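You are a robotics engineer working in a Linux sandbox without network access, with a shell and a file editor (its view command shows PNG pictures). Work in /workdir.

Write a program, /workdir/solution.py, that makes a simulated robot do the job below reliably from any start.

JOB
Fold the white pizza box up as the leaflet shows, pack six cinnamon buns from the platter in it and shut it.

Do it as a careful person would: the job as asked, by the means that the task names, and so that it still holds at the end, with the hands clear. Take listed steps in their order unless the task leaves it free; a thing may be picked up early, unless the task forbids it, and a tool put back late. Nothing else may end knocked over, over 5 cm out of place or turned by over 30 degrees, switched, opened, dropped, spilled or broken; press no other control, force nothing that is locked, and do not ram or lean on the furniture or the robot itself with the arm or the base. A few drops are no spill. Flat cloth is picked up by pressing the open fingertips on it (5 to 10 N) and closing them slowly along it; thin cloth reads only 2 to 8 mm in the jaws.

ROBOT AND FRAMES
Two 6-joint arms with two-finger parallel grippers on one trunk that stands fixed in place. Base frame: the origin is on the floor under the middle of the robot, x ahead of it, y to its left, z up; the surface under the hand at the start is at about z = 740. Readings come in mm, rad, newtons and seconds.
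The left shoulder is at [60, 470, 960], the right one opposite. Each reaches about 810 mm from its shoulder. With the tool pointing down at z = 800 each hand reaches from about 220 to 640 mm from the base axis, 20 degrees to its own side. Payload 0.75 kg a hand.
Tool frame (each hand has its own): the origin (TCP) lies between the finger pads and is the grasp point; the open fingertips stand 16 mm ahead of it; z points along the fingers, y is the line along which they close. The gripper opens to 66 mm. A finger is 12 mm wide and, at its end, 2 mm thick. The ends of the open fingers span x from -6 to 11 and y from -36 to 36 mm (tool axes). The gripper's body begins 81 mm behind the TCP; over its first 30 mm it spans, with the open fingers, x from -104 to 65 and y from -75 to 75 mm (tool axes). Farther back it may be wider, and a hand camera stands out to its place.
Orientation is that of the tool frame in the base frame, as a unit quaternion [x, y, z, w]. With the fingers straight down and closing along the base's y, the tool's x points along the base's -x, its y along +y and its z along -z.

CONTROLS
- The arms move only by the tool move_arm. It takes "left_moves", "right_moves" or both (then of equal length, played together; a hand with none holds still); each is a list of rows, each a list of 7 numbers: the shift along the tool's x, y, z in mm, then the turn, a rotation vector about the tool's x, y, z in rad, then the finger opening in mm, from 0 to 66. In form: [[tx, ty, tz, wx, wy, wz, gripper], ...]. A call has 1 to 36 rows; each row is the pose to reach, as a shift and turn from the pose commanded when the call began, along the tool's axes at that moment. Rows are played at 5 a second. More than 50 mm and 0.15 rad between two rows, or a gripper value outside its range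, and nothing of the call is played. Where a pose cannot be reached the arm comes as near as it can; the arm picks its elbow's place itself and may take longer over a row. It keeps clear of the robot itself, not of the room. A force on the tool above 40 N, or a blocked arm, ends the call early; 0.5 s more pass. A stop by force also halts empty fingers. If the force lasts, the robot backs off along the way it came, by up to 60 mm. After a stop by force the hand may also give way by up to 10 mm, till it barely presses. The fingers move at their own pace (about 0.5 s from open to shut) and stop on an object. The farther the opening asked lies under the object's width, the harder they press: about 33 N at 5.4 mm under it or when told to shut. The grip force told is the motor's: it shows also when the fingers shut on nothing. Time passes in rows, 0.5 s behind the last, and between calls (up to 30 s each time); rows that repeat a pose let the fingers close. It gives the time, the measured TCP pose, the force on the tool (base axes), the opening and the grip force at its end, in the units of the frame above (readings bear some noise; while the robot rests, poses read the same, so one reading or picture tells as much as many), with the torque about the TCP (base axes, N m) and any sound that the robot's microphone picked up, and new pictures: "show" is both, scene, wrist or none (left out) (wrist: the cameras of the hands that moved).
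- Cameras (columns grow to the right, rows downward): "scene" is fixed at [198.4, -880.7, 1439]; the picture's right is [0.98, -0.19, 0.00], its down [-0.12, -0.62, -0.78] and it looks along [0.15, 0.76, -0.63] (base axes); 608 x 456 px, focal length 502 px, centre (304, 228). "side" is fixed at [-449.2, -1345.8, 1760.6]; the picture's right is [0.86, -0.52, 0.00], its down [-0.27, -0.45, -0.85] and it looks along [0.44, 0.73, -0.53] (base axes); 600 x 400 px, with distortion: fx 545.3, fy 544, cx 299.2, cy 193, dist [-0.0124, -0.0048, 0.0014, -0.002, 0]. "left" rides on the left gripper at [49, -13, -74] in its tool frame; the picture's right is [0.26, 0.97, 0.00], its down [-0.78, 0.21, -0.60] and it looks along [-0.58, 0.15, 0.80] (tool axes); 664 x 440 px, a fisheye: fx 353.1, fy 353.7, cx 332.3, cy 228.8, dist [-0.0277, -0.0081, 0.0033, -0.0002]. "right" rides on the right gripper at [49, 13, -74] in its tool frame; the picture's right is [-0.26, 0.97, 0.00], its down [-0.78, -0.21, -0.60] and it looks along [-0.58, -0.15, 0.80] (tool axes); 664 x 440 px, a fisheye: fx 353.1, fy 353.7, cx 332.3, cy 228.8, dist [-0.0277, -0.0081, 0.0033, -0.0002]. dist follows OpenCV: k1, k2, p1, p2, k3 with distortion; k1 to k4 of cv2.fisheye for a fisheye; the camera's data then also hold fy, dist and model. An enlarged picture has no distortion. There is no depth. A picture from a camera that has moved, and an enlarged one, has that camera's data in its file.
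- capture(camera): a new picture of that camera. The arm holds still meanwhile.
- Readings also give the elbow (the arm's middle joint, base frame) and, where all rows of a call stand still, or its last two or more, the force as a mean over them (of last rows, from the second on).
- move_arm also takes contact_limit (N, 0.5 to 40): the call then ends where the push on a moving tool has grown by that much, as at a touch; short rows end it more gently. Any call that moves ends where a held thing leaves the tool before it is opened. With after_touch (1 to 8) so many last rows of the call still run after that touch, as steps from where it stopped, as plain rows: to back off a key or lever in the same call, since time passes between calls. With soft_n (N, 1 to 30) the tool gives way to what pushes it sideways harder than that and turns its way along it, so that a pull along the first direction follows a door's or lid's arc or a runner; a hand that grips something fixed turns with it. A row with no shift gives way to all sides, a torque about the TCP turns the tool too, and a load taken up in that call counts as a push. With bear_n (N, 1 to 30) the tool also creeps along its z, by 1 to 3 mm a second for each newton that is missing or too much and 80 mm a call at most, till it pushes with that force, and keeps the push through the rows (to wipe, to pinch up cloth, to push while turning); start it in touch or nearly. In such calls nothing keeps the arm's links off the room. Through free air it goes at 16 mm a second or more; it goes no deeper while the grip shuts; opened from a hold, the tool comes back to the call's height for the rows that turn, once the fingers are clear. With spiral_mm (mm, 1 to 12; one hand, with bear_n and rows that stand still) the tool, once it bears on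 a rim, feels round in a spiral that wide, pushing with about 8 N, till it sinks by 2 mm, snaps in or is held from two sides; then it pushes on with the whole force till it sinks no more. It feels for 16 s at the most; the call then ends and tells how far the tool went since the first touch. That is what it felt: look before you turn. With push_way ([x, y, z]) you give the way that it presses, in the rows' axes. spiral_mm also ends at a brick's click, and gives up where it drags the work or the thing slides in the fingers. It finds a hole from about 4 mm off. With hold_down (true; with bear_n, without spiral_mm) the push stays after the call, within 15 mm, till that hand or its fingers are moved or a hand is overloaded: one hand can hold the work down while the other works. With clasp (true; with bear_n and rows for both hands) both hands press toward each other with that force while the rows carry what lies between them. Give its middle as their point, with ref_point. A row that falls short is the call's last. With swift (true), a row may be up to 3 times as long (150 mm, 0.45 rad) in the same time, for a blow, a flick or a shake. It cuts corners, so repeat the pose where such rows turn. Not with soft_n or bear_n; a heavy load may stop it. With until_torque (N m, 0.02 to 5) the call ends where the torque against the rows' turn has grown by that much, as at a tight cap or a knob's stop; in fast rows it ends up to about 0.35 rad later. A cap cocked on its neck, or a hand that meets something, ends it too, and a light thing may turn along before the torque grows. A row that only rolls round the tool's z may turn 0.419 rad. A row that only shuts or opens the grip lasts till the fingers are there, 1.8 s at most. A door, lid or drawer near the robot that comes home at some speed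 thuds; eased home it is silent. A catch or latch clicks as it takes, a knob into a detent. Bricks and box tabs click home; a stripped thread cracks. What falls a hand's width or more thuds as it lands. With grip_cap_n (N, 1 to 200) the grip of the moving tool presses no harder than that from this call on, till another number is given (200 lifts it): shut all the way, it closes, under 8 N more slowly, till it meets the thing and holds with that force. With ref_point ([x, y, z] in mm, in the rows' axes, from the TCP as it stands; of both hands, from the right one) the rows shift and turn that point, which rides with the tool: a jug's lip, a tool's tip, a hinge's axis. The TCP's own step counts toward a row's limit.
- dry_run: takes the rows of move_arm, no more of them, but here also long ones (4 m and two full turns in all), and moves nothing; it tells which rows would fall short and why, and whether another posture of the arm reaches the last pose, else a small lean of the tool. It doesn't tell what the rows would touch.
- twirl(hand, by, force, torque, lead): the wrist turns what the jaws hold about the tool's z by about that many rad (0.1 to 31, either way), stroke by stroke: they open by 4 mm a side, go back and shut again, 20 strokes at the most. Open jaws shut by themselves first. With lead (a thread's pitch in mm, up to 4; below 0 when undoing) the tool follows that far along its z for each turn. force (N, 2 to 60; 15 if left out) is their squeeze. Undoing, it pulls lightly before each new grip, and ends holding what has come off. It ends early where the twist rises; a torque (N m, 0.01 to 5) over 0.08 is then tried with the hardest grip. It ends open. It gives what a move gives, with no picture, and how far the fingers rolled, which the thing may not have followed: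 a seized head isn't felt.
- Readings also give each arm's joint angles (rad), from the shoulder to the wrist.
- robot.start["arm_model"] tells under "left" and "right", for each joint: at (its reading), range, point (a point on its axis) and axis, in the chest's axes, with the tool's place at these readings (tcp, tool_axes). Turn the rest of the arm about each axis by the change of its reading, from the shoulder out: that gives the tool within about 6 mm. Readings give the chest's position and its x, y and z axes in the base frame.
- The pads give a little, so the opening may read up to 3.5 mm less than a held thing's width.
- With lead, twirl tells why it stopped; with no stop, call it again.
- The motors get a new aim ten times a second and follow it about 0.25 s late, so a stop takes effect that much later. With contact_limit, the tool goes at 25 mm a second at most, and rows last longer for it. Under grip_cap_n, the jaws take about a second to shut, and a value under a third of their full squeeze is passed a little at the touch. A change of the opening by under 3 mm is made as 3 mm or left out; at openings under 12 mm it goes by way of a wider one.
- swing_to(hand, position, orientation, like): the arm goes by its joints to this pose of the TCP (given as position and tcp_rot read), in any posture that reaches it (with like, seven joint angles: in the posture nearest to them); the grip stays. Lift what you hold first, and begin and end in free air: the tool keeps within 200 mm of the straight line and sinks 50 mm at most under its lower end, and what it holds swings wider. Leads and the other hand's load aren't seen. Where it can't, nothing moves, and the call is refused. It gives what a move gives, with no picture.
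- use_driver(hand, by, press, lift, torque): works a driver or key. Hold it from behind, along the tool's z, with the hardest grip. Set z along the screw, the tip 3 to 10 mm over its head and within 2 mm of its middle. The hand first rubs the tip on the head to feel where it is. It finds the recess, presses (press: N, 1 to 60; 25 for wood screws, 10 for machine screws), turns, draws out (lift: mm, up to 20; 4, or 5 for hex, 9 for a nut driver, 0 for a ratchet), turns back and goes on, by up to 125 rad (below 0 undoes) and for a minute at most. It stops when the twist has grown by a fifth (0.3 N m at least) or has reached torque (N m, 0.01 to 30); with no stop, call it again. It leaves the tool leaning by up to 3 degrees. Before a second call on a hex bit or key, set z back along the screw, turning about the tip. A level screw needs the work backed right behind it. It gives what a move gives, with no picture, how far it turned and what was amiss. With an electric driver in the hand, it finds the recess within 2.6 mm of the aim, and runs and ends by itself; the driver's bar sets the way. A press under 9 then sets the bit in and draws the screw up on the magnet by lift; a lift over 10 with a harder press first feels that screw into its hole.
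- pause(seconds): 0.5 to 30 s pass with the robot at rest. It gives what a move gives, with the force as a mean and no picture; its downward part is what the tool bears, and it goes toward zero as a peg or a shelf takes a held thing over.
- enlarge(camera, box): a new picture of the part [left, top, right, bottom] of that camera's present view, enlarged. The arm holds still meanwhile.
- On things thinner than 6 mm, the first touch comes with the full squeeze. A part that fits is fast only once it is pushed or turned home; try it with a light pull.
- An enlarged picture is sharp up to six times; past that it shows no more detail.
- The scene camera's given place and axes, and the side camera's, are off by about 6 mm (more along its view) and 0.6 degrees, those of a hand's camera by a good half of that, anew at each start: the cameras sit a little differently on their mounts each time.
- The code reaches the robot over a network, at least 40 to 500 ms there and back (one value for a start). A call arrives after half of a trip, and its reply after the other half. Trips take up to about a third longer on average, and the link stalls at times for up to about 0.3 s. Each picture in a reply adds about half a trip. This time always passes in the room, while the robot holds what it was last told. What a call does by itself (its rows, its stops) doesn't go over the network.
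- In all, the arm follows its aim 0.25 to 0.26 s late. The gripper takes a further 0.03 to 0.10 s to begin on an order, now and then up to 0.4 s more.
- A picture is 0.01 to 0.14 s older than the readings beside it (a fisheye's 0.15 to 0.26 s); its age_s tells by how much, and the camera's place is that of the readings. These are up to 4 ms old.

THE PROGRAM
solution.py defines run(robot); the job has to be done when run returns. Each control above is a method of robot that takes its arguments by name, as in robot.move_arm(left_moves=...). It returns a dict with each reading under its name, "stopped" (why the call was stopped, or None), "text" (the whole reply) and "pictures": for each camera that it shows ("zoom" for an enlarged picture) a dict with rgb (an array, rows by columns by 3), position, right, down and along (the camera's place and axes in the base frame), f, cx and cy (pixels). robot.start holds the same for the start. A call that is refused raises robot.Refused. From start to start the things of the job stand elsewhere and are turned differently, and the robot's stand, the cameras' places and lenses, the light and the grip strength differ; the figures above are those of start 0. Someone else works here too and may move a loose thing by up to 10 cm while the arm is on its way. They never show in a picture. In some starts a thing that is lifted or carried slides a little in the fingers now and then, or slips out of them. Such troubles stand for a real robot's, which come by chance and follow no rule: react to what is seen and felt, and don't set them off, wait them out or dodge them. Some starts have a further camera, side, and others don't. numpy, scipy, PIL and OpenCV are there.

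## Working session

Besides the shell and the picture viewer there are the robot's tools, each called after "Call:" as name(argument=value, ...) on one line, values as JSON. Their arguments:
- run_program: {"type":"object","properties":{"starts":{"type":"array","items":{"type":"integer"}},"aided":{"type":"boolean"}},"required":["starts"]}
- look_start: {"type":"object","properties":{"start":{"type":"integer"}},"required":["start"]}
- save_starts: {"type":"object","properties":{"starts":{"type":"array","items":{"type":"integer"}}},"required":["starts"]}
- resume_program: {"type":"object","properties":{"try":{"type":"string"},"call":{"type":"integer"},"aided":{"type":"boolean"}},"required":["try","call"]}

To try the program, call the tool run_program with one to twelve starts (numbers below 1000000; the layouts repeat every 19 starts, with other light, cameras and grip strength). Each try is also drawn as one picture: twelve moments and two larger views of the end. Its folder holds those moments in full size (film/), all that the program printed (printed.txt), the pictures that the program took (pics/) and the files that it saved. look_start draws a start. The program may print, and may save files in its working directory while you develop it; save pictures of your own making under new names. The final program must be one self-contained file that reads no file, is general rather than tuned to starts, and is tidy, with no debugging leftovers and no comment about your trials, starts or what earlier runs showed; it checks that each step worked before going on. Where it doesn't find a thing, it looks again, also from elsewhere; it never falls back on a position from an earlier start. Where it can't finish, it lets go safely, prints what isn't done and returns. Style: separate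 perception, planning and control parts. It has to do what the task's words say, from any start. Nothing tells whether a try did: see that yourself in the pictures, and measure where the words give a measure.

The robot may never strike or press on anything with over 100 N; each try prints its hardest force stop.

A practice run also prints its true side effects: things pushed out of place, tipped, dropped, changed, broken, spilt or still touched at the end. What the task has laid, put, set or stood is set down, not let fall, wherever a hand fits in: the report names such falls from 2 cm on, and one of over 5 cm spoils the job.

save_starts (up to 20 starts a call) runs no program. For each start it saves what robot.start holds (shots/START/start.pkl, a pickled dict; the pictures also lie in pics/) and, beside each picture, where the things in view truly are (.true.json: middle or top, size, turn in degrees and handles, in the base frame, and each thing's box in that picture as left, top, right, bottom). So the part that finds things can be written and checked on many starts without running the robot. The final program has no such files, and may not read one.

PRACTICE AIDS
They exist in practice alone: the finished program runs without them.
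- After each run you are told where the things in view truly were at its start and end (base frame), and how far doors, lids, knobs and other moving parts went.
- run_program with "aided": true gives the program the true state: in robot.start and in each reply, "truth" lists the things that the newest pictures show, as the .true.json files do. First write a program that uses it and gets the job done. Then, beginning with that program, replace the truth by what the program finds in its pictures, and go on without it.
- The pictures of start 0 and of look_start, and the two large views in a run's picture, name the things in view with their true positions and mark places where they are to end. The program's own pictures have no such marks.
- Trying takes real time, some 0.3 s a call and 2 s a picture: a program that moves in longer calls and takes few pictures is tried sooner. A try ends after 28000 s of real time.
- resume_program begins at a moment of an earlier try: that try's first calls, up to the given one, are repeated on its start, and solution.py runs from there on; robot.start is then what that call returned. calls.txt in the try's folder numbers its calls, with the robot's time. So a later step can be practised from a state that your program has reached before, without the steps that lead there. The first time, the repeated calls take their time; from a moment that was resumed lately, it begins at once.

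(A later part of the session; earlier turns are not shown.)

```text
truly, at the start (base frame, mm): white pizza box middle [350.0, -173.0, 741.0], turned 168.0 degrees; cinnamon bun middle [358.0, 104.0, 762.0], turned -65.0 degrees; white pizza box inside top [350.0, -175.0, 743.0], turned 168.0 degrees; cinnamon bun middle [273.0, 98.0, 762.0], turned 161.0 degrees; cinnamon bun middle [437.0, 193.0, 762.0], turned 2.0 degrees; cinnamon bun middle [367.0, -80.0, 755.0], turned -19.0 degrees; cinnamon bun middle [443.0, 110.0, 762.0], turned 69.0 degrees; cinnamon bun middle [353.0, 188.0, 762.0], turned -132.0 degrees; white pizza box left side middle [475.0, -200.0, 741.0], turned to 0.0 degrees (shut 90.0, open 0.0); white pizza box back wall middle [326.0, -284.0, 741.0], turned to -0.0 degrees (shut 90.0, open 0.0); white pizza box front wall middle [374.0, -62.0, 741.0], turned to -0.0 degrees (shut 90.0, open 0.0); white pizza box wall top middle [380.0, -33.0, 741.0], turned to 0.0 degrees (shut 90.0, open 0.0); platter middle [355.0, 146.0, 745.0], turned -86.0 degrees; white pizza box left back ear middle [451.0, -310.0, 741.0], turned to 0.0 degrees (shut 90.0, open 0.0); white pizza box right side middle [225.0, -146.0, 741.0], turned to 0.0 degrees (shut 90.0, open 0.0); white pizza box left front ear middle [499.0, -90.0, 741.0], turned to 0.0 degrees (shut 90.0, open 0.0)
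truly, at the end (base frame, mm): white pizza box middle [313.0, -95.0, 741.0], turned -175.0 degrees; cinnamon bun middle [375.0, -130.0, 752.0], turned 14.0 degrees; white pizza box inside top [313.0, -97.0, 743.0], turned -175.0 degrees; cinnamon bun middle [261.0, -137.0, 755.0], turned -158.0 degrees; cinnamon bun middle [314.0, -130.0, 755.0], turned -147.0 degrees; cinnamon bun middle [367.0, -62.0, 755.0], turned 31.0 degrees; cinnamon bun middle [253.0, -74.0, 755.0], turned -98.0 degrees; cinnamon bun middle [312.0, -71.0, 755.0], turned 72.0 degrees; platter middle [355.0, 146.0, 745.0], turned -86.0 degrees; white pizza box wall top middle [306.0, -12.0, 795.0], turned to 82.4 degrees (shut 90.0, open 0.0); white pizza box left front ear middle [379.0, -6.0, 768.0], turned to 89.6 degrees (shut 90.0, open 0.0); white pizza box front wall middle [306.0, -9.0, 768.0], turned to 89.5 degrees (shut 90.0, open 0.0); white pizza box inner wall middle [307.0, -16.0, 769.0], turned to 96.7 degrees (shut 90.0, open 0.0); white pizza box lid flap middle [307.0, -20.0, 772.0], turned to 87.2 degrees (shut 90.0, open 0.0); white pizza box right front ear middle [234.0, -18.0, 768.0], turned to 89.6 degrees (shut 90.0, open 0.0); white pizza box lid middle [314.0, -102.0, 794.0], turned to 92.5 degrees (shut 90.0, open 0.0)
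truly, parts that move: white pizza box left side turns from 90 (shut) to 0 (open) degrees: 0 at the start, 0 to 139.5 on the way, 88.9 at the end; white pizza box back wall turns from 90 (shut) to 0 (open) degrees: -0 at the start, -0.2 to 90.5 on the way, 87.6 at the end; white pizza box front wall turns from 90 (shut) to 0 (open) degrees: -0 at the start, -0.1 to 93.2 on the way, 89.5 at the end; white pizza box wall top turns from 90 (shut) to 0 (open) degrees: 0 at the start, -0.3 to 83.9 on the way, 82.4 at the end; white pizza box left back ear turns from 90 (shut) to 0 (open) degrees: 0 at the start, -9.9 to 90 on the way, 89.6 at the end; white pizza box right side turns from 90 (shut) to 0 (open) degrees: 0 at the start, 0 to 139.4 on the way, 88.9 at the end; white pizza box left front ear turns from 90 (shut) to 0 (open) degrees: 0 at the start, -9.8 to 102.2 on the way, 89.6 at the end; white pizza box right back ear turns from 90 (shut) to 0 (open) degrees: 0 at the start, -9.8 to 90 on the way, 89.4 at the end

start 26: the program ran to its end; ended at 1769 s after 1138 calls; force stops 4, the hardest at 52 N; side effects: none; picture: runs/086_start26/film.png
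truly, at the start (base frame, mm): white pizza box middle [452.0, -199.0, 741.0], turned -175.0 degrees; cinnamon bun middle [405.0, 58.0, 762.0], turned -69.0 degrees; white pizza box inside top [452.0, -201.0, 743.0], turned -175.0 degrees; cinnamon bun middle [320.0, 142.0, 762.0], turned 90.0 degrees; cinnamon bun middle [490.0, 142.0, 762.0], turned -2.0 degrees; cinnamon bun middle [320.0, 58.0, 762.0], turned 157.0 degrees; cinnamon bun middle [435.0, -109.0, 755.0], turned -32.0 degrees; cinnamon bun middle [405.0, 142.0, 762.0], turned -136.0 degrees; platter middle [405.0, 100.0, 745.0], turned -90.0 degrees; white pizza box inner wall middle [437.0, -27.0, 741.0], turned to -0.0 degrees (shut 90.0, open 0.0); white pizza box wall top middle [440.0, -56.0, 741.0], turned to 0.0 degrees (shut 90.0, open 0.0); white pizza box right front ear middle [315.0, -98.0, 741.0], turned to 0.0 degrees (shut 90.0, open 0.0); white pizza box front wall middle [442.0, -86.0, 741.0], turned to 0.0 degrees (shut 90.0, open 0.0); white pizza box right side middle [324.0, -210.0, 741.0], turned to 0.0 degrees (shut 90.0, open 0.0); white pizza box left front ear middle [570.0, -76.0, 741.0], turned to 0.0 degrees (shut 90.0, open 0.0); white pizza box right back ear middle [334.0, -322.0, 741.0], turned to 0.0 degrees (shut 90.0, open 0.0)
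truly, at the end (base frame, mm): white pizza box middle [321.0, -93.0, 741.0], turned -175.0 degrees; cinnamon bun middle [314.0, -60.0, 755.0], turned -61.0 degrees; white pizza box inside top [321.0, -95.0, 743.0], turned -175.0 degrees; cinnamon bun middle [381.0, -124.0, 755.0], turned 140.0 degrees; cinnamon bun middle [268.0, -136.0, 755.0], turned -175.0 degrees; cinnamon bun middle [321.0, -131.0, 755.0], turned -156.0 degrees; cinnamon bun middle [374.0, -62.0, 755.0], turned -60.0 degrees; cinnamon bun middle [259.0, -70.0, 755.0], turned -79.0 degrees; platter middle [405.0, 100.0, 745.0], turned -90.0 degrees; white pizza box wall top middle [314.0, -10.0, 795.0], turned to 81.4 degrees (shut 90.0, open 0.0); white pizza box left front ear middle [386.0, -3.0, 768.0], turned to 89.6 degrees (shut 90.0, open 0.0); white pizza box front wall middle [313.0, -7.0, 768.0], turned to 89.6 degrees (shut 90.0, open 0.0); white pizza box inner wall middle [314.0, -14.0, 769.0], turned to 98.2 degrees (shut 90.0, open 0.0); white pizza box lid flap middle [314.0, -18.0, 770.0], turned to 86.2 degrees (shut 90.0, open 0.0); white pizza box right front ear middle [242.0, -17.0, 768.0], turned to 89.6 degrees (shut 90.0, open 0.0); white pizza box lid middle [322.0, -100.0, 793.0], turned to 93.1 degrees (shut 90.0, open 0.0)
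truly, parts that move: white pizza box inner wall turns from 90 (shut) to 0 (open) degrees: -0 at the start, -0 to 154 on the way, 98.2 at the end; white pizza box wall top turns from 90 (shut) to 0 (open) degrees: 0 at the start, -0.5 to 83 on the way, 81.4 at the end; white pizza box right front ear turns from 90 (shut) to 0 (open) degrees: 0 at the start, -9.8 to 98.3 on the way, 89.6 at the end; white pizza box front wall turns from 90 (shut) to 0 (open) degrees: 0 at the start, -0.1 to 92.3 on the way, 89.6 at the end; white pizza box right side turns from 90 (shut) to 0 (open) degrees: 0 at the start, 0 to 138 on the way, 88.9 at the end; white pizza box left front ear turns from 90 (shut) to 0 (open) degrees: 0 at the start, -10.9 to 100.5 on the way, 89.6 at the end; white pizza box right back ear turns from 90 (shut) to 0 (open) degrees: 0 at the start, -9.8 to 92.2 on the way, 89.4 at the end; white pizza box back wall turns from 90 (shut) to 0 (open) degrees: -0 at the start, -0.3 to 90.6 on the way, 87.6 at the end

start 27: the program ran to its end; ended at 1878 s after 1039 calls; force stops 3, the hardest at 53 N; side effects: none; picture: runs/086_start27/film.png
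truly, at the start (base frame, mm): white pizza box middle [447.0, -191.0, 741.0], turned 173.0 degrees; cinnamon bun middle [484.0, 141.0, 762.0], turned -148.0 degrees; white pizza box inside top [447.0, -193.0, 743.0], turned 173.0 degrees; cinnamon bun middle [551.0, 42.0, 762.0], turned 53.0 degrees; cinnamon bun middle [384.0, 76.0, 762.0], turned 145.0 degrees; cinnamon bun middle [401.0, 158.0, 762.0], turned 78.0 degrees; cinnamon bun middle [467.0, 59.0, 762.0], turned -81.0 degrees; cinnamon bun middle [567.0, 124.0, 762.0], turned -14.0 degrees; white pizza box right front ear middle [334.0, -63.0, 741.0], turned to -0.0 degrees (shut 90.0, open 0.0); white pizza box right side middle [320.0, -175.0, 741.0], turned to 0.0 degrees (shut 90.0, open 0.0); platter middle [476.0, 100.0, 745.0], turned -102.0 degrees; white pizza box front wall middle [461.0, -79.0, 741.0], turned to -0.0 degrees (shut 90.0, open 0.0); white pizza box right back ear middle [306.0, -287.0, 741.0], turned to 0.0 degrees (shut 90.0, open 0.0); white pizza box wall top middle [465.0, -49.0, 741.0], turned to -0.0 degrees (shut 90.0, open 0.0); white pizza box inner wall middle [469.0, -20.0, 741.0], turned to -0.0 degrees (shut 90.0, open 0.0); white pizza box back wall middle [433.0, -303.0, 741.0], turned to -0.0 degrees (shut 90.0, open 0.0)
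truly, at the end (base frame, mm): white pizza box middle [312.0, -92.0, 741.0], turned -174.0 degrees; cinnamon bun middle [379.0, -124.0, 755.0], turned 115.0 degrees; white pizza box inside top [312.0, -93.0, 743.0], turned -174.0 degrees; cinnamon bun middle [260.0, -133.0, 755.0], turned 95.0 degrees; cinnamon bun middle [315.0, -123.0, 755.0], turned -145.0 degrees; cinnamon bun middle [368.0, -59.0, 755.0], turned -74.0 degrees; cinnamon bun middle [251.0, -73.0, 755.0], turned -88.0 degrees; cinnamon bun middle [309.0, -62.0, 755.0], turned 16.0 degrees; white pizza box wall top middle [304.0, -9.0, 795.0], turned to 84.0 degrees (shut 90.0, open 0.0); platter middle [476.0, 100.0, 745.0], turned -102.0 degrees; white pizza box left front ear middle [376.0, -2.0, 768.0], turned to 89.6 degrees (shut 90.0, open 0.0); white pizza box front wall middle [304.0, -5.0, 768.0], turned to 89.5 degrees (shut 90.0, open 0.0); white pizza box inner wall middle [304.0, -12.0, 769.0], turned to 95.1 degrees (shut 90.0, open 0.0); white pizza box lid flap middle [305.0, -17.0, 771.0], turned to 87.0 degrees (shut 90.0, open 0.0); white pizza box right front ear middle [232.0, -16.0, 768.0], turned to 89.6 degrees (shut 90.0, open 0.0); white pizza box lid middle [313.0, -99.0, 794.0], turned to 92.8 degrees (shut 90.0, open 0.0)
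truly, parts that move: white pizza box right front ear turns from 90 (shut) to 0 (open) degrees: -0 at the start, -22.8 to 94.8 on the way, 89.6 at the end; white pizza box right side turns from 90 (shut) to 0 (open) degrees: 0 at the start, 0 to 144.9 on the way, 89 at the end; white pizza box front wall turns from 90 (shut) to 0 (open) degrees: -0 at the start, -0.1 to 90.9 on the way, 89.5 at the end; white pizza box right back ear turns from 90 (shut) to 0 (open) degrees: 0 at the start, -23 to 90 on the way, 89.5 at the end; white pizza box wall top turns from 90 (shut) to 0 (open) degrees: -0 at the start, -0.3 to 85.3 on the way, 84 at the end; white pizza box inner wall turns from 90 (shut) to 0 (open) degrees: -0 at the start, -0 to 152.6 on the way, 95.1 at the end; white pizza box back wall turns from 90 (shut) to 0 (open) degrees: -0 at the start, -0.4 to 90.5 on the way, 87.6 at the end; white pizza box left side turns from 90 (shut) to 0 (open) degrees: 0 at the start, 0 to 144.3 on the way, 89.1 at the end

start 28: the program ran to its end; ended at 1832 s after 1089 calls; force stops 4, the hardest at 41 N; side effects: none; picture: runs/086_start28/film.png
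truly, at the start (base frame, mm): white pizza box middle [333.0, -170.0, 741.0], turned -171.0 degrees; cinnamon bun middle [251.0, 106.0, 762.0], turned 157.0 degrees; white pizza box inside top [333.0, -172.0, 743.0], turned -171.0 degrees; cinnamon bun middle [336.0, 106.0, 762.0], turned -69.0 degrees; cinnamon bun middle [336.0, 190.0, 762.0], turned -136.0 degrees; cinnamon bun middle [251.0, 190.0, 762.0], turned 90.0 degrees; cinnamon bun middle [421.0, 189.0, 762.0], turned -2.0 degrees; cinnamon bun middle [324.0, -75.0, 755.0], turned 133.0 degrees; white pizza box left side middle [460.0, -150.0, 741.0], turned to 0.0 degrees (shut 90.0, open 0.0); white pizza box back wall middle [351.0, -282.0, 741.0], turned to -0.0 degrees (shut 90.0, open 0.0); white pizza box front wall middle [315.0, -58.0, 741.0], turned to -0.0 degrees (shut 90.0, open 0.0); white pizza box left back ear middle [477.0, -261.0, 741.0], turned to 0.0 degrees (shut 90.0, open 0.0); white pizza box left front ear middle [442.0, -39.0, 741.0], turned to 0.0 degrees (shut 90.0, open 0.0); white pizza box wall top middle [310.0, -29.0, 741.0], turned to 0.0 degrees (shut 90.0, open 0.0); white pizza box right side middle [207.0, -190.0, 741.0], turned to 0.0 degrees (shut 90.0, open 0.0); white pizza box inner wall middle [306.0, 0.0, 741.0], turned to -0.0 degrees (shut 90.0, open 0.0)
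truly, at the end (base frame, mm): white pizza box middle [320.0, -90.0, 741.0], turned -172.0 degrees; cinnamon bun middle [309.0, -62.0, 755.0], turned 164.0 degrees; white pizza box inside top [320.0, -92.0, 743.0], turned -172.0 degrees; cinnamon bun middle [380.0, -120.0, 755.0], turned 169.0 degrees; cinnamon bun middle [268.0, -140.0, 755.0], turned -158.0 degrees; cinnamon bun middle [323.0, -129.0, 755.0], turned -113.0 degrees; cinnamon bun middle [372.0, -56.0, 755.0], turned -21.0 degrees; cinnamon bun middle [258.0, -74.0, 755.0], turned -45.0 degrees; platter middle [336.0, 148.0, 745.0], turned -90.0 degrees; white pizza box wall top middle [308.0, -8.0, 795.0], turned to 83.7 degrees (shut 90.0, open 0.0); white pizza box left front ear middle [380.0, 3.0, 768.0], turned to 89.6 degrees (shut 90.0, open 0.0); white pizza box front wall middle [307.0, -4.0, 768.0], turned to 89.5 degrees (shut 90.0, open 0.0); white pizza box inner wall middle [308.0, -11.0, 769.0], turned to 95.5 degrees (shut 90.0, open 0.0); white pizza box lid flap middle [309.0, -16.0, 771.0], turned to 86.8 degrees (shut 90.0, open 0.0); white pizza box lid middle [321.0, -97.0, 794.0], turned to 92.9 degrees (shut 90.0, open 0.0); white pizza box left lid wing middle [416.0, -80.0, 773.0], turned to 90.5 degrees (shut 90.0, open 0.0)
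truly, parts that move: white pizza box left side turns from 90 (shut) to 0 (open) degrees: 0 at the start, 0 to 140.6 on the way, 89 at the end; white pizza box back wall turns from 90 (shut) to 0 (open) degrees: -0 at the start, -0.2 to 90.5 on the way, 87.6 at the end; white pizza box front wall turns from 90 (shut) to 0 (open) degrees: -0 at the start, -0.1 to 93.2 on the way, 89.5 at the end; white pizza box left back ear turns from 90 (shut) to 0 (open) degrees: 0 at the start, -11.6 to 90 on the way, 89.4 at the end; white pizza box left front ear turns from 90 (shut) to 0 (open) degrees: 0 at the start, -11.6 to 102.1 on the way, 89.6 at the end; white pizza box wall top turns from 90 (shut) to 0 (open) degrees: 0 at the start, -0.8 to 85.1 on the way, 83.7 at the end; white pizza box right side turns from 90 (shut) to 0 (open) degrees: 0 at the start, 0 to 138.7 on the way, 89 at the end; white pizza box inner wall turns from 90 (shut) to 0 (open) degrees: -0 at the start, -0 to 153.8 on the way, 95.5 at the end

start 31: the program ran to its end; ended at 1785 s after 1148 calls; force stops 8, the hardest at 48 N; side effects: none; picture: runs/086_start31/film.png
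truly, at the start (base frame, mm): white pizza box middle [437.0, -230.0, 741.0], turned -178.0 degrees; cinnamon bun middle [392.0, 38.0, 762.0], turned 165.0 degrees; white pizza box inside top [437.0, -231.0, 743.0], turned -178.0 degrees; cinnamon bun middle [561.0, 63.0, 762.0], turned 73.0 degrees; cinnamon bun middle [477.0, 50.0, 762.0], turned -61.0 degrees; cinnamon bun middle [548.0, 146.0, 762.0], turned 6.0 degrees; cinnamon bun middle [380.0, 121.0, 762.0], turned 98.0 degrees; cinnamon bun middle [464.0, 133.0, 762.0], turned -128.0 degrees; platter middle [470.0, 92.0, 745.0], turned -82.0 degrees; white pizza box right side middle [309.0, -234.0, 741.0], turned to 0.0 degrees (shut 90.0, open 0.0); white pizza box right front ear middle [305.0, -122.0, 741.0], turned to -0.0 degrees (shut 90.0, open 0.0); white pizza box front wall middle [433.0, -116.0, 741.0], turned to -0.0 degrees (shut 90.0, open 0.0); white pizza box wall top middle [432.0, -86.0, 741.0], turned to -0.0 degrees (shut 90.0, open 0.0); white pizza box right back ear middle [314.0, -347.0, 741.0], turned to 0.0 degrees (shut 90.0, open 0.0); white pizza box inner wall middle [431.0, -57.0, 741.0], turned to -0.0 degrees (shut 90.0, open 0.0); white pizza box back wall middle [441.0, -343.0, 741.0], turned to -0.0 degrees (shut 90.0, open 0.0)
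truly, at the end (base frame, mm): white pizza box middle [310.0, -102.0, 741.0], turned -178.0 degrees; cinnamon bun middle [369.0, -140.0, 755.0], turned 136.0 degrees; white pizza box inside top [310.0, -104.0, 743.0], turned -178.0 degrees; cinnamon bun middle [253.0, -141.0, 755.0], turned 157.0 degrees; cinnamon bun middle [310.0, -142.0, 755.0], turned 165.0 degrees; cinnamon bun middle [364.0, -71.0, 755.0], turned -4.0 degrees; cinnamon bun middle [250.0, -81.0, 755.0], turned -134.0 degrees; cinnamon bun middle [307.0, -72.0, 755.0], turned 67.0 degrees; white pizza box wall top middle [307.0, -18.0, 795.0], turned to 81.5 degrees (shut 90.0, open 0.0); platter middle [470.0, 92.0, 745.0], turned -82.0 degrees; white pizza box front wall middle [307.0, -15.0, 768.0], turned to 89.5 degrees (shut 90.0, open 0.0); white pizza box left front ear middle [380.0, -16.0, 768.0], turned to 89.6 degrees (shut 90.0, open 0.0); white pizza box inner wall middle [308.0, -22.0, 769.0], turned to 97.6 degrees (shut 90.0, open 0.0); white pizza box lid flap middle [308.0, -27.0, 772.0], turned to 87.1 degrees (shut 90.0, open 0.0); white pizza box right front ear middle [235.0, -21.0, 768.0], turned to 89.6 degrees (shut 90.0, open 0.0); white pizza box lid middle [310.0, -109.0, 794.0], turned to 92.6 degrees (shut 90.0, open 0.0)
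truly, parts that move: white pizza box right side turns from 90 (shut) to 0 (open) degrees: 0 at the start, 0 to 142 on the way, 88.9 at the end; white pizza box right front ear turns from 90 (shut) to 0 (open) degrees: -0 at the start, -19.7 to 101.6 on the way, 89.6 at the end; white pizza box front wall turns from 90 (shut) to 0 (open) degrees: -0 at the start, -0.1 to 92.9 on the way, 89.5 at the end; white pizza box wall top turns from 90 (shut) to 0 (open) degrees: -0 at the start, -0.4 to 83.2 on the way, 81.5 at the end; white pizza box right back ear turns from 90 (shut) to 0 (open) degrees: 0 at the start, -19.7 to 90 on the way, 89.5 at the end; white pizza box inner wall turns from 90 (shut) to 0 (open) degrees: -0 at the start, -0 to 151.2 on the way, 97.6 at the end; white pizza box back wall turns from 90 (shut) to 0 (open) degrees: -0 at the start, -0.3 to 90.5 on the way, 87.6 at the end; white pizza box left side turns from 90 (shut) to 0 (open) degrees: 0 at the start, 0 to 143 on the way, 89.2 at the end

start 37: the program ran to its end; ended at 1853 s after 1163 calls; force stops 3, the hardest at 45 N; side effects: none; picture: runs/086_start37/film.png
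truly, at the start (base frame, mm): white pizza box middle [512.0, -260.0, 741.0], turned 170.0 degrees; cinnamon bun middle [455.0, 51.0, 762.0], turned -67.0 degrees; white pizza box inside top [512.0, -262.0, 743.0], turned 170.0 degrees; cinnamon bun middle [453.0, 135.0, 762.0], turned -134.0 degrees; cinnamon bun middle [540.0, 53.0, 762.0], turned 67.0 degrees; cinnamon bun middle [368.0, 133.0, 762.0], turned 92.0 degrees; cinnamon bun middle [538.0, 137.0, 762.0], turned 0.0 degrees; cinnamon bun middle [370.0, 49.0, 762.0], turned 159.0 degrees; white pizza box right front ear middle [407.0, -126.0, 741.0], turned to -0.0 degrees (shut 90.0, open 0.0); white pizza box right side middle [386.0, -237.0, 741.0], turned to 0.0 degrees (shut 90.0, open 0.0); white pizza box front wall middle [533.0, -149.0, 741.0], turned to -0.0 degrees (shut 90.0, open 0.0); white pizza box wall top middle [538.0, -119.0, 741.0], turned to -0.0 degrees (shut 90.0, open 0.0); white pizza box right back ear middle [366.0, -348.0, 741.0], turned to 0.0 degrees (shut 90.0, open 0.0); white pizza box inner wall middle [543.0, -91.0, 741.0], turned to -0.0 degrees (shut 90.0, open 0.0); platter middle [454.0, 93.0, 745.0], turned -88.0 degrees; white pizza box back wall middle [492.0, -372.0, 741.0], turned to -0.0 degrees (shut 90.0, open 0.0)
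truly, at the end (base frame, mm): white pizza box middle [318.0, -94.0, 741.0], turned -175.0 degrees; cinnamon bun middle [377.0, -128.0, 755.0], turned 131.0 degrees; white pizza box inside top [319.0, -95.0, 743.0], turned -175.0 degrees; cinnamon bun middle [317.0, -133.0, 755.0], turned 171.0 degrees; cinnamon bun middle [371.0, -59.0, 755.0], turned -61.0 degrees; cinnamon bun middle [260.0, -78.0, 755.0], turned -81.0 degrees; cinnamon bun middle [308.0, -69.0, 755.0], turned 67.0 degrees; white pizza box wall top middle [311.0, -10.0, 795.0], turned to 86.5 degrees (shut 90.0, open 0.0); platter middle [454.0, 93.0, 745.0], turned -89.0 degrees; white pizza box left front ear middle [383.0, -4.0, 768.0], turned to 89.6 degrees (shut 90.0, open 0.0); white pizza box front wall middle [310.0, -7.0, 768.0], turned to 89.5 degrees (shut 90.0, open 0.0); white pizza box lid flap middle [311.0, -18.0, 773.0], turned to 88.0 degrees (shut 90.0, open 0.0); white pizza box inner wall middle [311.0, -14.0, 769.0], turned to 92.8 degrees (shut 90.0, open 0.0); white pizza box right front ear middle [238.0, -17.0, 768.0], turned to 89.6 degrees (shut 90.0, open 0.0); white pizza box lid middle [319.0, -100.0, 795.0], turned to 91.8 degrees (shut 90.0, open 0.0); white pizza box left lid wing middle [416.0, -88.0, 774.0], turned to 88.7 degrees (shut 90.0, open 0.0)
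truly, parts that move: white pizza box right front ear turns from 90 (shut) to 0 (open) degrees: -0 at the start, -11.3 to 108.8 on the way, 89.6 at the end; white pizza box right side turns from 90 (shut) to 0 (open) degrees: 0 at the start, 0 to 139.7 on the way, 89.1 at the end; white pizza box front wall turns from 90 (shut) to 0 (open) degrees: -0 at the start, -0.2 to 94.3 on the way, 89.5 at the end; white pizza box wall top turns from 90 (shut) to 0 (open) degrees: -0 at the start, -0.7 to 87.9 on the way, 86.5 at the end; white pizza box right back ear turns from 90 (shut) to 0 (open) degrees: 0 at the start, -11.3 to 108.4 on the way, 89.5 at the end; white pizza box inner wall turns from 90 (shut) to 0 (open) degrees: -0 at the start, -0 to 153.3 on the way, 92.8 at the end; white pizza box back wall turns from 90 (shut) to 0 (open) degrees: -0 at the start, -0.7 to 91.1 on the way, 88.1 at the end; white pizza box left side turns from 90 (shut) to 0 (open) degrees: 0 at the start, 0 to 141.5 on the way, 89.2 at the end

start 32: the program ran to its end; ended at 1976 s after 1274 calls; force stops 10, the hardest at 54 N; side effects: none; picture: runs/086_start32/film.png
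truly, at the start (base frame, mm): white pizza box middle [374.0, -222.0, 741.0], turned -180.0 degrees; cinnamon bun middle [458.0, 181.0, 762.0], turned -6.0 degrees; white pizza box inside top [374.0, -223.0, 743.0], turned -180.0 degrees; cinnamon bun middle [288.0, 195.0, 762.0], turned 86.0 degrees; cinnamon bun middle [366.0, 104.0, 762.0], turned -73.0 degrees; cinnamon bun middle [451.0, 98.0, 762.0], turned 61.0 degrees; cinnamon bun middle [282.0, 111.0, 762.0], turned 153.0 degrees; cinnamon bun middle [373.0, 188.0, 762.0], turned -140.0 degrees; platter middle [370.0, 146.0, 745.0], turned -94.0 degrees; white pizza box right front ear middle [246.0, -109.0, 741.0], turned to -0.0 degrees (shut 90.0, open 0.0); white pizza box inner wall middle [374.0, -49.0, 741.0], turned to -0.0 degrees (shut 90.0, open 0.0); white pizza box front wall middle [374.0, -108.0, 741.0], turned to -0.0 degrees (shut 90.0, open 0.0); white pizza box wall top middle [374.0, -78.0, 741.0], turned to -0.0 degrees (shut 90.0, open 0.0); white pizza box right side middle [246.0, -222.0, 741.0], turned to 0.0 degrees (shut 90.0, open 0.0); white pizza box left front ear middle [502.0, -109.0, 741.0], turned to -0.0 degrees (shut 90.0, open 0.0); white pizza box right back ear middle [246.0, -334.0, 741.0], turned to 0.0 degrees (shut 90.0, open 0.0)
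truly, at the end (base frame, mm): white pizza box middle [328.0, -65.0, 741.0], turned -170.0 degrees; cinnamon bun middle [395.0, -95.0, 755.0], turned 146.0 degrees; white pizza box inside top [329.0, -67.0, 743.0], turned -170.0 degrees; cinnamon bun middle [277.0, -115.0, 755.0], turned 130.0 degrees; cinnamon bun middle [333.0, -99.0, 755.0], turned -103.0 degrees; cinnamon bun middle [379.0, -31.0, 755.0], turned -30.0 degrees; cinnamon bun middle [264.0, -46.0, 755.0], turned -38.0 degrees; cinnamon bun middle [322.0, -41.0, 755.0], turned 68.0 degrees; white pizza box lid flap middle [345.0, -155.0, 957.0], turned to 48.8 degrees (shut 90.0, open 0.0); white pizza box lid middle [349.0, -178.0, 863.0], turned to 45.2 degrees (shut 90.0, open 0.0); white pizza box wall top middle [313.0, 17.0, 795.0], turned to 82.8 degrees (shut 90.0, open 0.0); white pizza box left lid wing middle [441.0, -140.0, 865.0], turned to 89.7 degrees (shut 90.0, open 0.0); white pizza box right lid wing middle [250.0, -175.0, 865.0], turned to 90.6 degrees (shut 90.0, open 0.0); white pizza box inner wall middle [314.0, 13.0, 769.0], turned to 96.4 degrees (shut 90.0, open 0.0); white pizza box front wall middle [313.0, 20.0, 768.0], turned to 89.5 degrees (shut 90.0, open 0.0); white pizza box left front ear middle [385.0, 30.0, 768.0], turned to 89.6 degrees (shut 90.0, open 0.0)
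truly, parts that move: white pizza box right front ear turns from 90 (shut) to 0 (open) degrees: -0 at the start, -8.7 to 102.3 on the way, 89.6 at the end; white pizza box inner wall turns from 90 (shut) to 0 (open) degrees: -0 at the start, -0 to 154.7 on the way, 96.4 at the end; white pizza box front wall turns from 90 (shut) to 0 (open) degrees: -0 at the start, -0.1 to 93.2 on the way, 89.5 at the end; white pizza box wall top turns from 90 (shut) to 0 (open) degrees: -0 at the start, -0.6 to 84.1 on the way, 82.8 at the end; white pizza box right side turns from 90 (shut) to 0 (open) degrees: 0 at the start, 0 to 138.1 on the way, 89 at the end; white pizza box left front ear turns from 90 (shut) to 0 (open) degrees: -0 at the start, -7.7 to 102.7 on the way, 89.6 at the end; white pizza box right back ear turns from 90 (shut) to 0 (open) degrees: 0 at the start, -8.7 to 90 on the way, 89.3 at the end; white pizza box back wall turns from 90 (shut) to 0 (open) degrees: -0 at the start, -0.8 to 90.5 on the way, 85.6 at the end

start 29: the program ran to its end; ended at 1712 s after 1066 calls; force stops 3, the hardest at 49 N; side effects: none; picture: runs/086_start29/film.png
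truly, at the start (base frame, mm): white pizza box middle [454.0, -242.0, 741.0], turned -172.0 degrees; cinnamon bun middle [320.0, 58.0, 762.0], turned 157.0 degrees; white pizza box inside top [454.0, -244.0, 743.0], turned -172.0 degrees; cinnamon bun middle [320.0, 142.0, 762.0], turned 90.0 degrees; cinnamon bun middle [490.0, 142.0, 762.0], turned -2.0 degrees; cinnamon bun middle [405.0, 142.0, 762.0], turned -136.0 degrees; cinnamon bun middle [490.0, 58.0, 762.0], turned 65.0 degrees; cinnamon bun middle [405.0, 58.0, 762.0], turned -69.0 degrees; platter middle [405.0, 100.0, 745.0], turned -90.0 degrees; white pizza box right front ear middle [311.0, -148.0, 741.0], turned to -0.0 degrees (shut 90.0, open 0.0); white pizza box inner wall middle [429.0, -71.0, 741.0], turned to -0.0 degrees (shut 90.0, open 0.0); white pizza box wall top middle [433.0, -100.0, 741.0], turned to -0.0 degrees (shut 90.0, open 0.0); white pizza box right side middle [327.0, -260.0, 741.0], turned to 0.0 degrees (shut 90.0, open 0.0); white pizza box front wall middle [438.0, -130.0, 741.0], turned to -0.0 degrees (shut 90.0, open 0.0); white pizza box right back ear middle [343.0, -371.0, 741.0], turned to 0.0 degrees (shut 90.0, open 0.0); white pizza box left front ear middle [564.0, -112.0, 741.0], turned to -0.0 degrees (shut 90.0, open 0.0)
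truly, at the end (base frame, mm): white pizza box middle [335.0, -150.0, 742.0], turned 179.0 degrees; cinnamon bun middle [316.0, 67.0, 762.0], turned 155.0 degrees; white pizza box inside top [335.0, -152.0, 743.0], turned 179.0 degrees; cinnamon bun middle [320.0, 143.0, 762.0], turned 90.0 degrees; cinnamon bun middle [490.0, 143.0, 762.0], turned -2.0 degrees; cinnamon bun middle [405.0, 143.0, 762.0], turned -136.0 degrees; cinnamon bun middle [490.0, 59.0, 762.0], turned 65.0 degrees; cinnamon bun middle [405.0, 59.0, 762.0], turned -69.0 degrees; white pizza box left side middle [439.0, -151.0, 768.0], turned to 84.6 degrees (shut 90.0, open 0.0); white pizza box left back ear middle [441.0, -263.0, 768.0], turned to -7.5 degrees (shut 90.0, open 0.0); white pizza box inner wall middle [336.0, -55.0, 796.0], turned to 81.9 degrees (shut 90.0, open 0.0); white pizza box back wall middle [334.0, -263.0, 742.0], turned to -0.0 degrees (shut 90.0, open 0.0); white pizza box right side middle [231.0, -149.0, 768.0], turned to 84.6 degrees (shut 90.0, open 0.0); white pizza box right back ear middle [225.0, -261.0, 767.0], turned to -9.4 degrees (shut 90.0, open 0.0); white pizza box left front ear middle [410.0, -64.0, 771.0], turned to 83.1 degrees (shut 90.0, open 0.0); white pizza box wall top middle [336.0, -30.0, 787.0], turned to 32.3 degrees (shut 90.0, open 0.0)
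truly, parts that move: white pizza box right front ear turns from 90 (shut) to 0 (open) degrees: -0 at the start, -14 to 94.4 on the way, 83.1 at the end; white pizza box inner wall turns from 90 (shut) to 0 (open) degrees: -0 at the start, -0 to 153.9 on the way, 81.9 at the end; white pizza box wall top turns from 90 (shut) to 0 (open) degrees: -0 at the start, -0.2 to 62.7 on the way, 32.3 at the end; white pizza box right side turns from 90 (shut) to 0 (open) degrees: 0 at the start, 0 to 140.6 on the way, 84.6 at the end; white pizza box front wall turns from 90 (shut) to 0 (open) degrees: -0 at the start, -0.1 to 91.3 on the way, 51.9 at the end; white pizza box right back ear turns from 90 (shut) to 0 (open) degrees: 0 at the start, -13.9 to 0.1 on the way, -9.4 at the end; white pizza box left front ear turns from 90 (shut) to 0 (open) degrees: -0 at the start, -20.3 to 95.6 on the way, 83.1 at the end; white pizza box back wall turns from 90 (shut) to 0 (open) degrees: -0 at the start, -0.7 to 0.2 on the way, -0 at the end

start 24: the program ran to its end; ended at 2123 s after 1136 calls; force stops 7, the hardest at 44 N; side effects: none; picture: runs/086_start24/film.png
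truly, at the start (base frame, mm): white pizza box middle [394.0, -260.0, 741.0], turned 158.0 degrees; cinnamon bun middle [428.0, 146.0, 762.0], turned 2.0 degrees; white pizza box inside top [394.0, -261.0, 743.0], turned 158.0 degrees; cinnamon bun middle [258.0, 133.0, 762.0], turned 94.0 degrees; cinnamon bun middle [265.0, 49.0, 762.0], turned 161.0 degrees; cinnamon bun middle [343.0, 140.0, 762.0], turned -132.0 degrees; cinnamon bun middle [434.0, 62.0, 762.0], turned 69.0 degrees; cinnamon bun middle [349.0, 56.0, 762.0], turned -65.0 degrees; white pizza box front wall middle [436.0, -155.0, 741.0], turned to -0.0 degrees (shut 90.0, open 0.0); white pizza box wall top middle [447.0, -127.0, 741.0], turned to -0.0 degrees (shut 90.0, open 0.0); white pizza box right front ear middle [317.0, -108.0, 741.0], turned to -0.0 degrees (shut 90.0, open 0.0); white pizza box inner wall middle [458.0, -99.0, 741.0], turned to -0.0 degrees (shut 90.0, open 0.0); platter middle [346.0, 98.0, 745.0], turned -86.0 degrees; white pizza box right side middle [275.0, -213.0, 741.0], turned to 0.0 degrees (shut 90.0, open 0.0); white pizza box left front ear middle [555.0, -202.0, 741.0], turned to -0.0 degrees (shut 90.0, open 0.0); white pizza box left side middle [513.0, -307.0, 741.0], turned to 0.0 degrees (shut 90.0, open 0.0)
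truly, at the end (base frame, mm): white pizza box middle [317.0, -98.0, 741.0], turned -175.0 degrees; cinnamon bun middle [378.0, -132.0, 755.0], turned -172.0 degrees; white pizza box inside top [317.0, -99.0, 743.0], turned -175.0 degrees; cinnamon bun middle [263.0, -139.0, 755.0], turned -167.0 degrees; cinnamon bun middle [319.0, -135.0, 755.0], turned -144.0 degrees; cinnamon bun middle [372.0, -68.0, 755.0], turned 16.0 degrees; cinnamon bun middle [254.0, -76.0, 755.0], turned -125.0 degrees; cinnamon bun middle [313.0, -73.0, 755.0], turned 76.0 degrees; platter middle [346.0, 98.0, 745.0], turned -86.0 degrees; white pizza box wall top middle [310.0, -15.0, 795.0], turned to 87.7 degrees (shut 90.0, open 0.0); white pizza box front wall middle [310.0, -11.0, 768.0], turned to 89.5 degrees (shut 90.0, open 0.0); white pizza box left front ear middle [381.0, -9.0, 768.0], turned to 89.6 degrees (shut 90.0, open 0.0); white pizza box inner wall middle [310.0, -18.0, 769.0], turned to 92.8 degrees (shut 90.0, open 0.0); white pizza box lid flap middle [310.0, -22.0, 772.0], turned to 85.9 degrees (shut 90.0, open 0.0); white pizza box right front ear middle [238.0, -21.0, 768.0], turned to 89.6 degrees (shut 90.0, open 0.0); white pizza box lid middle [317.0, -105.0, 794.0], turned to 92.6 degrees (shut 90.0, open 0.0)
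truly, parts that move: white pizza box front wall turns from 90 (shut) to 0 (open) degrees: -0 at the start, -0.1 to 93.1 on the way, 89.5 at the end; white pizza box wall top turns from 90 (shut) to 0 (open) degrees: -0 at the start, -0.8 to 89.6 on the way, 87.7 at the end; white pizza box right front ear turns from 90 (shut) to 0 (open) degrees: -0 at the start, -6.8 to 101.4 on the way, 89.6 at the end; white pizza box inner wall turns from 90 (shut) to 0 (open) degrees: -0 at the start, -0 to 152.9 on the way, 92.8 at the end; white pizza box right side turns from 90 (shut) to 0 (open) degrees: 0 at the start, 0 to 138.1 on the way, 90.9 at the end; white pizza box left front ear turns from 90 (shut) to 0 (open) degrees: -0 at the start, -11.9 to 101.3 on the way, 89.6 at the end; white pizza box left side turns from 90 (shut) to 0 (open) degrees: 0 at the start, 0 to 140.6 on the way, 90.8 at the end; white pizza box back wall turns from 90 (shut) to 0 (open) degrees: -0 at the start, -0.7 to 90.5 on the way, 87.6 at the end
```

```bash
cd /workdir; dev/S 86 | sed -E 's/[0-9]+[lr]:left ?//g' | cut -c1-620
```

```text
086_start19 survey@41(0) clear@50(0) sides@276(15 120r:F-1,-3,-0 rezero r -1,-2,-8 149r:F1,1,0 rezero r -3,-1,-9) ears@350(4) roll@432(6) fw@455(2) lock@604(1 591l:click) bears@661(2 rezero r -4,0,-10) wings@807(10) flap@848(3) lid@891(1) pack@1061(7 rezero l 2,3,8 rezero l 3,-1,-9 rezero l -3,-3,-10) shut@1095(2) end@1102(0 RETIRE) 
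    CKPT end call 1102 t1870 real 9 [310 -89 741 4 t0] fw 90 iw 97 l 94 lf 86 lfe 90 rfe 90 wt 82
086_start20 survey@41(0) clear@50(0) sides@240(13 128r:F13,6,2 139r:F13,5,1 218r:F1,-0,5 233r:F1,-1,0) ears@296(3) roll@379(6) fw@402(2) lock@546(1 533l:click) bears@593(2) wings@737(10 ) flap@773(3) lid@806(1) pack@947(6 rezero l -2,-3,12) shut@981(2) end@988(0 RETIRE) 
    CKPT end call 988 t1708 real 8 [329 -91 741 8 t0] fw 90 iw 95 l 92 lf 88 lfe 90 rfe 90 wt 84
086_start21 survey@42(0 rezero r -1,-1,8) clear@51(0) sides@232(13 112r:F7,5,2 LOST 167 225r:F1,0,2) ears@286(3) roll@366(6) fw@389(2) lock@574(1 rezero r -2,1,10 511r:F-4,-2,0 518r:F-0,-1,1 526r:F-8,-8,0 552r:F0,-0,1 560r:click) bears@640(7 rezero l 2,-1,-11 rezero l 1,-3,11) wings@824(14 742r:F-1,1,6 794r:F-5,-0,2 ) flap@865(3) lid@901(2) pack@1113(23 rezero l -2,4,-8 rezero l -7,-1,-6 rezero l -3,-1,10 rezero l -5,2,-7 rezero l 4,0,-7) shut@1149(2) end@1156(0 RETIRE) 
    CKPT end call 1156 t1889 real 8 [319 -89 741 13 t0] fw 90 iw 100 l 93 lf 87 lfe 90 rfe 90 wt 79
086_start22 survey@41(0) clear@75(1) sides@251(12 137r:F-1,-0,1 152r:F-0,-3,16 244r:F3,2,4) ears@317(4) roll@399(6) fw@420(2) lock@573(1 560l:click) bears@620(2) wings@776(11 711r:F-7,1,6 ) flap@817(3) lid@851(1) pack@1020(7) shut@1054(2) end@1061(0 RETIRE) 
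    CKPT end call 1061 t2117 real 11 [313 -95 741 5 t0] fw 90 iw 97 l 92 lf 87 lfe 90 rfe 90 wt 82
086_start24 survey@43(0 rezero l 2,-2,11 rezero l 3,1,-15) clear@52(2) sides@266(18 117r:F-3,-2,-0 244r:F4,0,-1 259r:F1,-1,2) ears@321(7) roll@402(6) fw@425(2) lock@644(9 555r:F3,3,0 583r:F5,3,1 590r:F6,6,2 597r:F4,4,1 631l:click) bears@701(6) wings@858(12 ) flap@898(3) lid@943(4) pack@1093(14 rezero l -2,1,8 rezero l 1,-2,-10) shut@1129(2) end@1136(0 RETIRE) 
    CKPT end call 1136 t2123 real 10 [317 -98 741 5 t0] fw 90 iw 93 l 93 lf 86 lfe 90 rfe 90 wt 88
086_start26 survey@42(0 rezero l 2,-1,-14) clear@80(1) sides@285(14 250r:F3,0,1 264r:F-1,-1,5 278r:F1,1,2) ears@340(3) roll@423(6) fw@446(2) lock@597(1 567r:F-9,-7,2 584l:click) bears@644(2) wings@790(10) flap@830(3) lid@865(1) pack@1098(8 rezero l -4,-3,10 rezero l -1,0,-10 rezero l -2,-1,9 rezero l 0,1,-8 rezero l 1,5,9 rezero l 0,-3,-7) shut@1131(2) end@1138(0 RETIRE) 
    CKPT end call 1138 t1768 real 9 [321 -93 741 5 t0] fw 90 iw 98 l 93 lf 86 lfe 90 rfe 90 wt 81
086_start27 survey@43(0 rezero l -3,2,7 rezero l 1,-1,-10) clear@52(0) sides@253(13 126r:F1,-1,2 139r:F0,-0,3 ) ears@294(3) roll@377(6) fw@400(2) lock@543(1 530l:click) bears@590(2) wings@739(10 733r:F-8,-1,4) flap@779(3) lid@814(1) pack@997(7 rezero l -6,-2,13 rezero l 1,0,-11 rezero l 3,0,-11 rezero l -0,0,10 rezero l -5,3,-6 rezero l 2,-4,-9) shut@1032(2) end@1039(0 RETIRE) 
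    CKPT end call 1039 t1878 real 10 [312 -92 741 6 t0] fw 90 iw 95 l 93 lf 87 lfe 90 rfe 90 wt 84
086_start28 survey@41(0) clear@77(1) sides@252(12 141r:F0,1,1 154r:F2,1,2 ) ears@327(3) roll@410(6) fw@433(2) lock@635(1 579r:F-1,-1,2 594r:F-3,-3,3 622l:click) bears@681(2) wings@825(10 ) flap@875(3) lid@909(1) pack@1047(6 rezero l -6,4,-5) shut@1082(2) end@1089(0 RETIRE) 
    CKPT end call 1089 t1832 real 9 [320 -90 741 8 t0] fw 90 iw 96 l 93 lf 87 lfe 90 rfe 90 wt 84
086_start29 survey@44(0 rezero l -2,1,-8 rezero l 1,0,9 rezero l 3,4,-13) clear@53(1) sides@264(14 142r:F2,0,1 155r:F1,-0,0 243r:F-8,-4,4 ) ears@330(4) roll@407(6) fw@430(2) 
   !! (6) rezero l -6,20,-37 rezero l -7,15,-33 rezero l -4,20,-36 rezero r -3,2,10 rezero r -2,-1,-9 rezero l -4,22,-39 rezero r -1,2,8 rezero l -7,19,-35 rezero l -4,21,-38 final.Failed: the front wall would not lock 
       zoom [335 -150 742 -1 t0] iw 82 lbe -8 lfe 83 ls 85 rbe -9 rs 85 wt 32
086_start31 survey@42(0 rezero l 1,-0,-17) clear@51(0) sides@226(12 126r:F-1,-0,2 219r:F0,-2,1) ears@289(4) roll@372(6) fw@395(2) lock@635(1 526r:F-1,-1,1 534r:F-1,-2,2 541r:F-2,-2,2 570r:F-1,-0,2 577r:F-4,-3,1 585r:F1,1,2 622l:click) bears@682(2) wings@841(11 ) flap@881(3) lid@915(1) pack@1106(7 rezero l -3,-0,9 rezero l -3,3,7 rezero l -1,-2,12 rezero l 2,-2,-11 rezero l -4,1,-9) shut@1141(2) end@1148(0 RETIRE) 
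    CKPT end call 1148 t1785 real 8 [310 -102 741 2 t0] fw 90 iw 98 l 93 lf 87 lfe 90 rfe 90 wt 82
086_start32 survey@41(0) clear@50(0) sides@274(15 135r:F1,1,2 161r:F1,2,2 ) ears@350(4) roll@431(6) fw@452(2) lock@662(1 601r:F-9,-8,1 609r:F-8,-9,2 641r:F-11,-10,1 649l:click) bears@727(2) wings@912(13 831r:F-3,1,13 843r:F-2,-0,8 ) flap@953(3) lid@998(1) pack@1165(7) 
   !! (8) 1213r:F5,3,-4 1237r:F2,1,-1 LOST 1248 1261r:F-1,-0,-1 final.Failed: the lid would not stay shut 
       zoom [328 -65 741 10 t0] fw 90 iw 96 l 45 lf 49 lfe 90 llw 90 rlw 91 wt 83
086_start37 survey@41(0) clear@50(1) sides@228(13 221r:F1,-2,5 rezero r -2,-2,-9) ears@289(4) roll@402(8 rezero r 8,6,-0) fw@425(2) lock@652(2 506l:F-1,3,2 623r:F-1,-2,2 639l:click) bears@699(2) wings@858(12) flap@899(3) lid@935(1) pack@1121(7 rezero l 5,2,5 rezero l -1,-2,-11 rezero l 0,-6,5 rezero l -8,-2,-3 rezero l 3,-2,7) shut@1156(2) end@1163(0 RETIRE) 
    CKPT end call 1163 t1853 real 9 [318 -94 741 5 t0] fw 90 iw 93 l 92 lf 88 lfe 90 rfe 90 wt 86
```

```bash
cd /workdir && grep -h OOR runs/086*/log.txt | cut -c1-200 | sed -E 's/out of reach, approached as far as the arm can//'; echo; sed -n '/^== lock/,$p' runs/086_start29/log.txt | grep -v 'held thing left' | sed -E 's/fw (89|90) //; s/[lr]fe (89|90) //g' | cut -c1-170 | head -24; grep '^cal' runs/086_start29/log.txt
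```

```text
  OOR 548 left hand :row 1 (row 1: the arm can't take that pose from this posture; short by 0.0 mm and 0.087 rad)
  OOR 644 left hand :row 1 (row 1: the arm can't take that pose from this posture; short by 0.0 mm and 0.07 rad)
  OOR 741 left hand :row 1 (row 1: the arm can't take that pose from this posture; short by 0.0 mm and 0.087 rad)
  OOR 840 left hand :row 1 (row 1: the arm can't take that pose from this posture; short by 0.0 mm and 0.087 rad)
  OOR 951 left hand :row 1 (row 1: the arm can't take that pose from this posture; short by 0.0 mm and 0.087 rad)
  OOR 1054 left hand :row 1 (row 1: the arm can't take that pose from this posture; short by 0.0 mm and 0.087 rad)

== lock
slide left side [ 336. -168.] 0
slide left side [ 336. -162.] 0
  stand_up None l t848 e1,-1,-2 F-0,4,18 g 31.2 6.7 [335 -165 741 0 t0] fw 91 iw 89 lfe 92 ls 78 rfe 92 rs 78
  roll True l t899 e1,0,-1 F-5,18,9 g 9.3 23.5 [337 -167 741 1 t0] fw 91 iw 123 ls 88 rs 88 wt 56
  steady None l t910 e-3,-1,0 F-1,-0,18 g 9.6 6.2 [337 -166 741 1 t0] iw 121 ls 88 rs 88 wt 58
    press 14 e-1,-0,3 uvh 79,85,60.5 F19 L87,5 g 9.6 wt 59 iw 120
  OOR 548 left hand out of reach, approached as far as the arm can:row 1 (row 1: the arm can't take that pose from this posture; short by 0.0 mm and 0.087 rad)
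   rezero l -6,20,-37
look 558 r t940 [328 -151 1] d1,4,1 z0.2 a0.0,0.1 lfe 87/83
slide left side [ 336. -162.] 0
  stand_up None l t996 e-2,0,-9 F0,5,16 g 31.2 7.4 [336 -163 741 -1 t0] fw 88 iw 91 ls 83 rs 83 wt 35
  roll True l t1051 e-0,-1,2 F2,0,5 g 9.0 23.7 [337 -166 742 0 t0] iw 122 ls 88 rs 88 wt 57
  steady None l t1058 e-0,1,0 F2,-4,19 g 10.8 11.2 [330 -162 741 -1 t0] iw 121 ls 88 rs 88 wt 56
    press 14 e4,3,10 uvh 83,88,68.3 F22 L87,5 g 10.8 wt 57 iw 120
  OOR 644 left hand out of reach, approached as far as the arm can:row 1 (row 1: the arm can't take that pose from this posture; short by 0.0 mm and 0.07 rad)
   rezero l -7,15,-33
look 654 r t1088 [325 -152 -1] d-0,3,1 z0.2 a0.0,0.0 
slide left side [ 336. -162.] 0
  stand_up None l t1143 e-3,-0,-8 F0,5,14 g 31.2 7.5 [336 -164 741 -2 t0] iw 88 lfe 91 ls 83 rfe 91 rs 83 wt 34
  roll True l t1197 e0,-0,-0 F1,3,7 g 9.0 24.4 [336 -166 741 -1 t0] iw 122 ls 88 rs 88 wt 57
  steady None l t1206 e-2,-2,0 F3,-13,16 g 11.1 7.5 [336 -166 741 -1 t0] iw 121 ls 88 rs 88 wt 56
    press 14 e0,1,2 uvh 80,85,60.6 F20 L87,5 g 11.1 wt 57 iw 120
  OOR 741 left hand out of reach, approached as far as the arm can:row 1 (row 1: the arm can't take that pose from this posture; short by 0.0 mm and 0.087 rad)
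cal [455.6 -235.8 9.1]  [0.7 1.4 0.5 0.8 0.7 1.  0.9 0.6 0.7 0.7 0.6 0.9 0.7 0.9] [ 0.9 -0.4  0.4  0.4  2.6  1.3] [ 0.5 -0.4  0.4  1.3 -1.8 -0.5]
```

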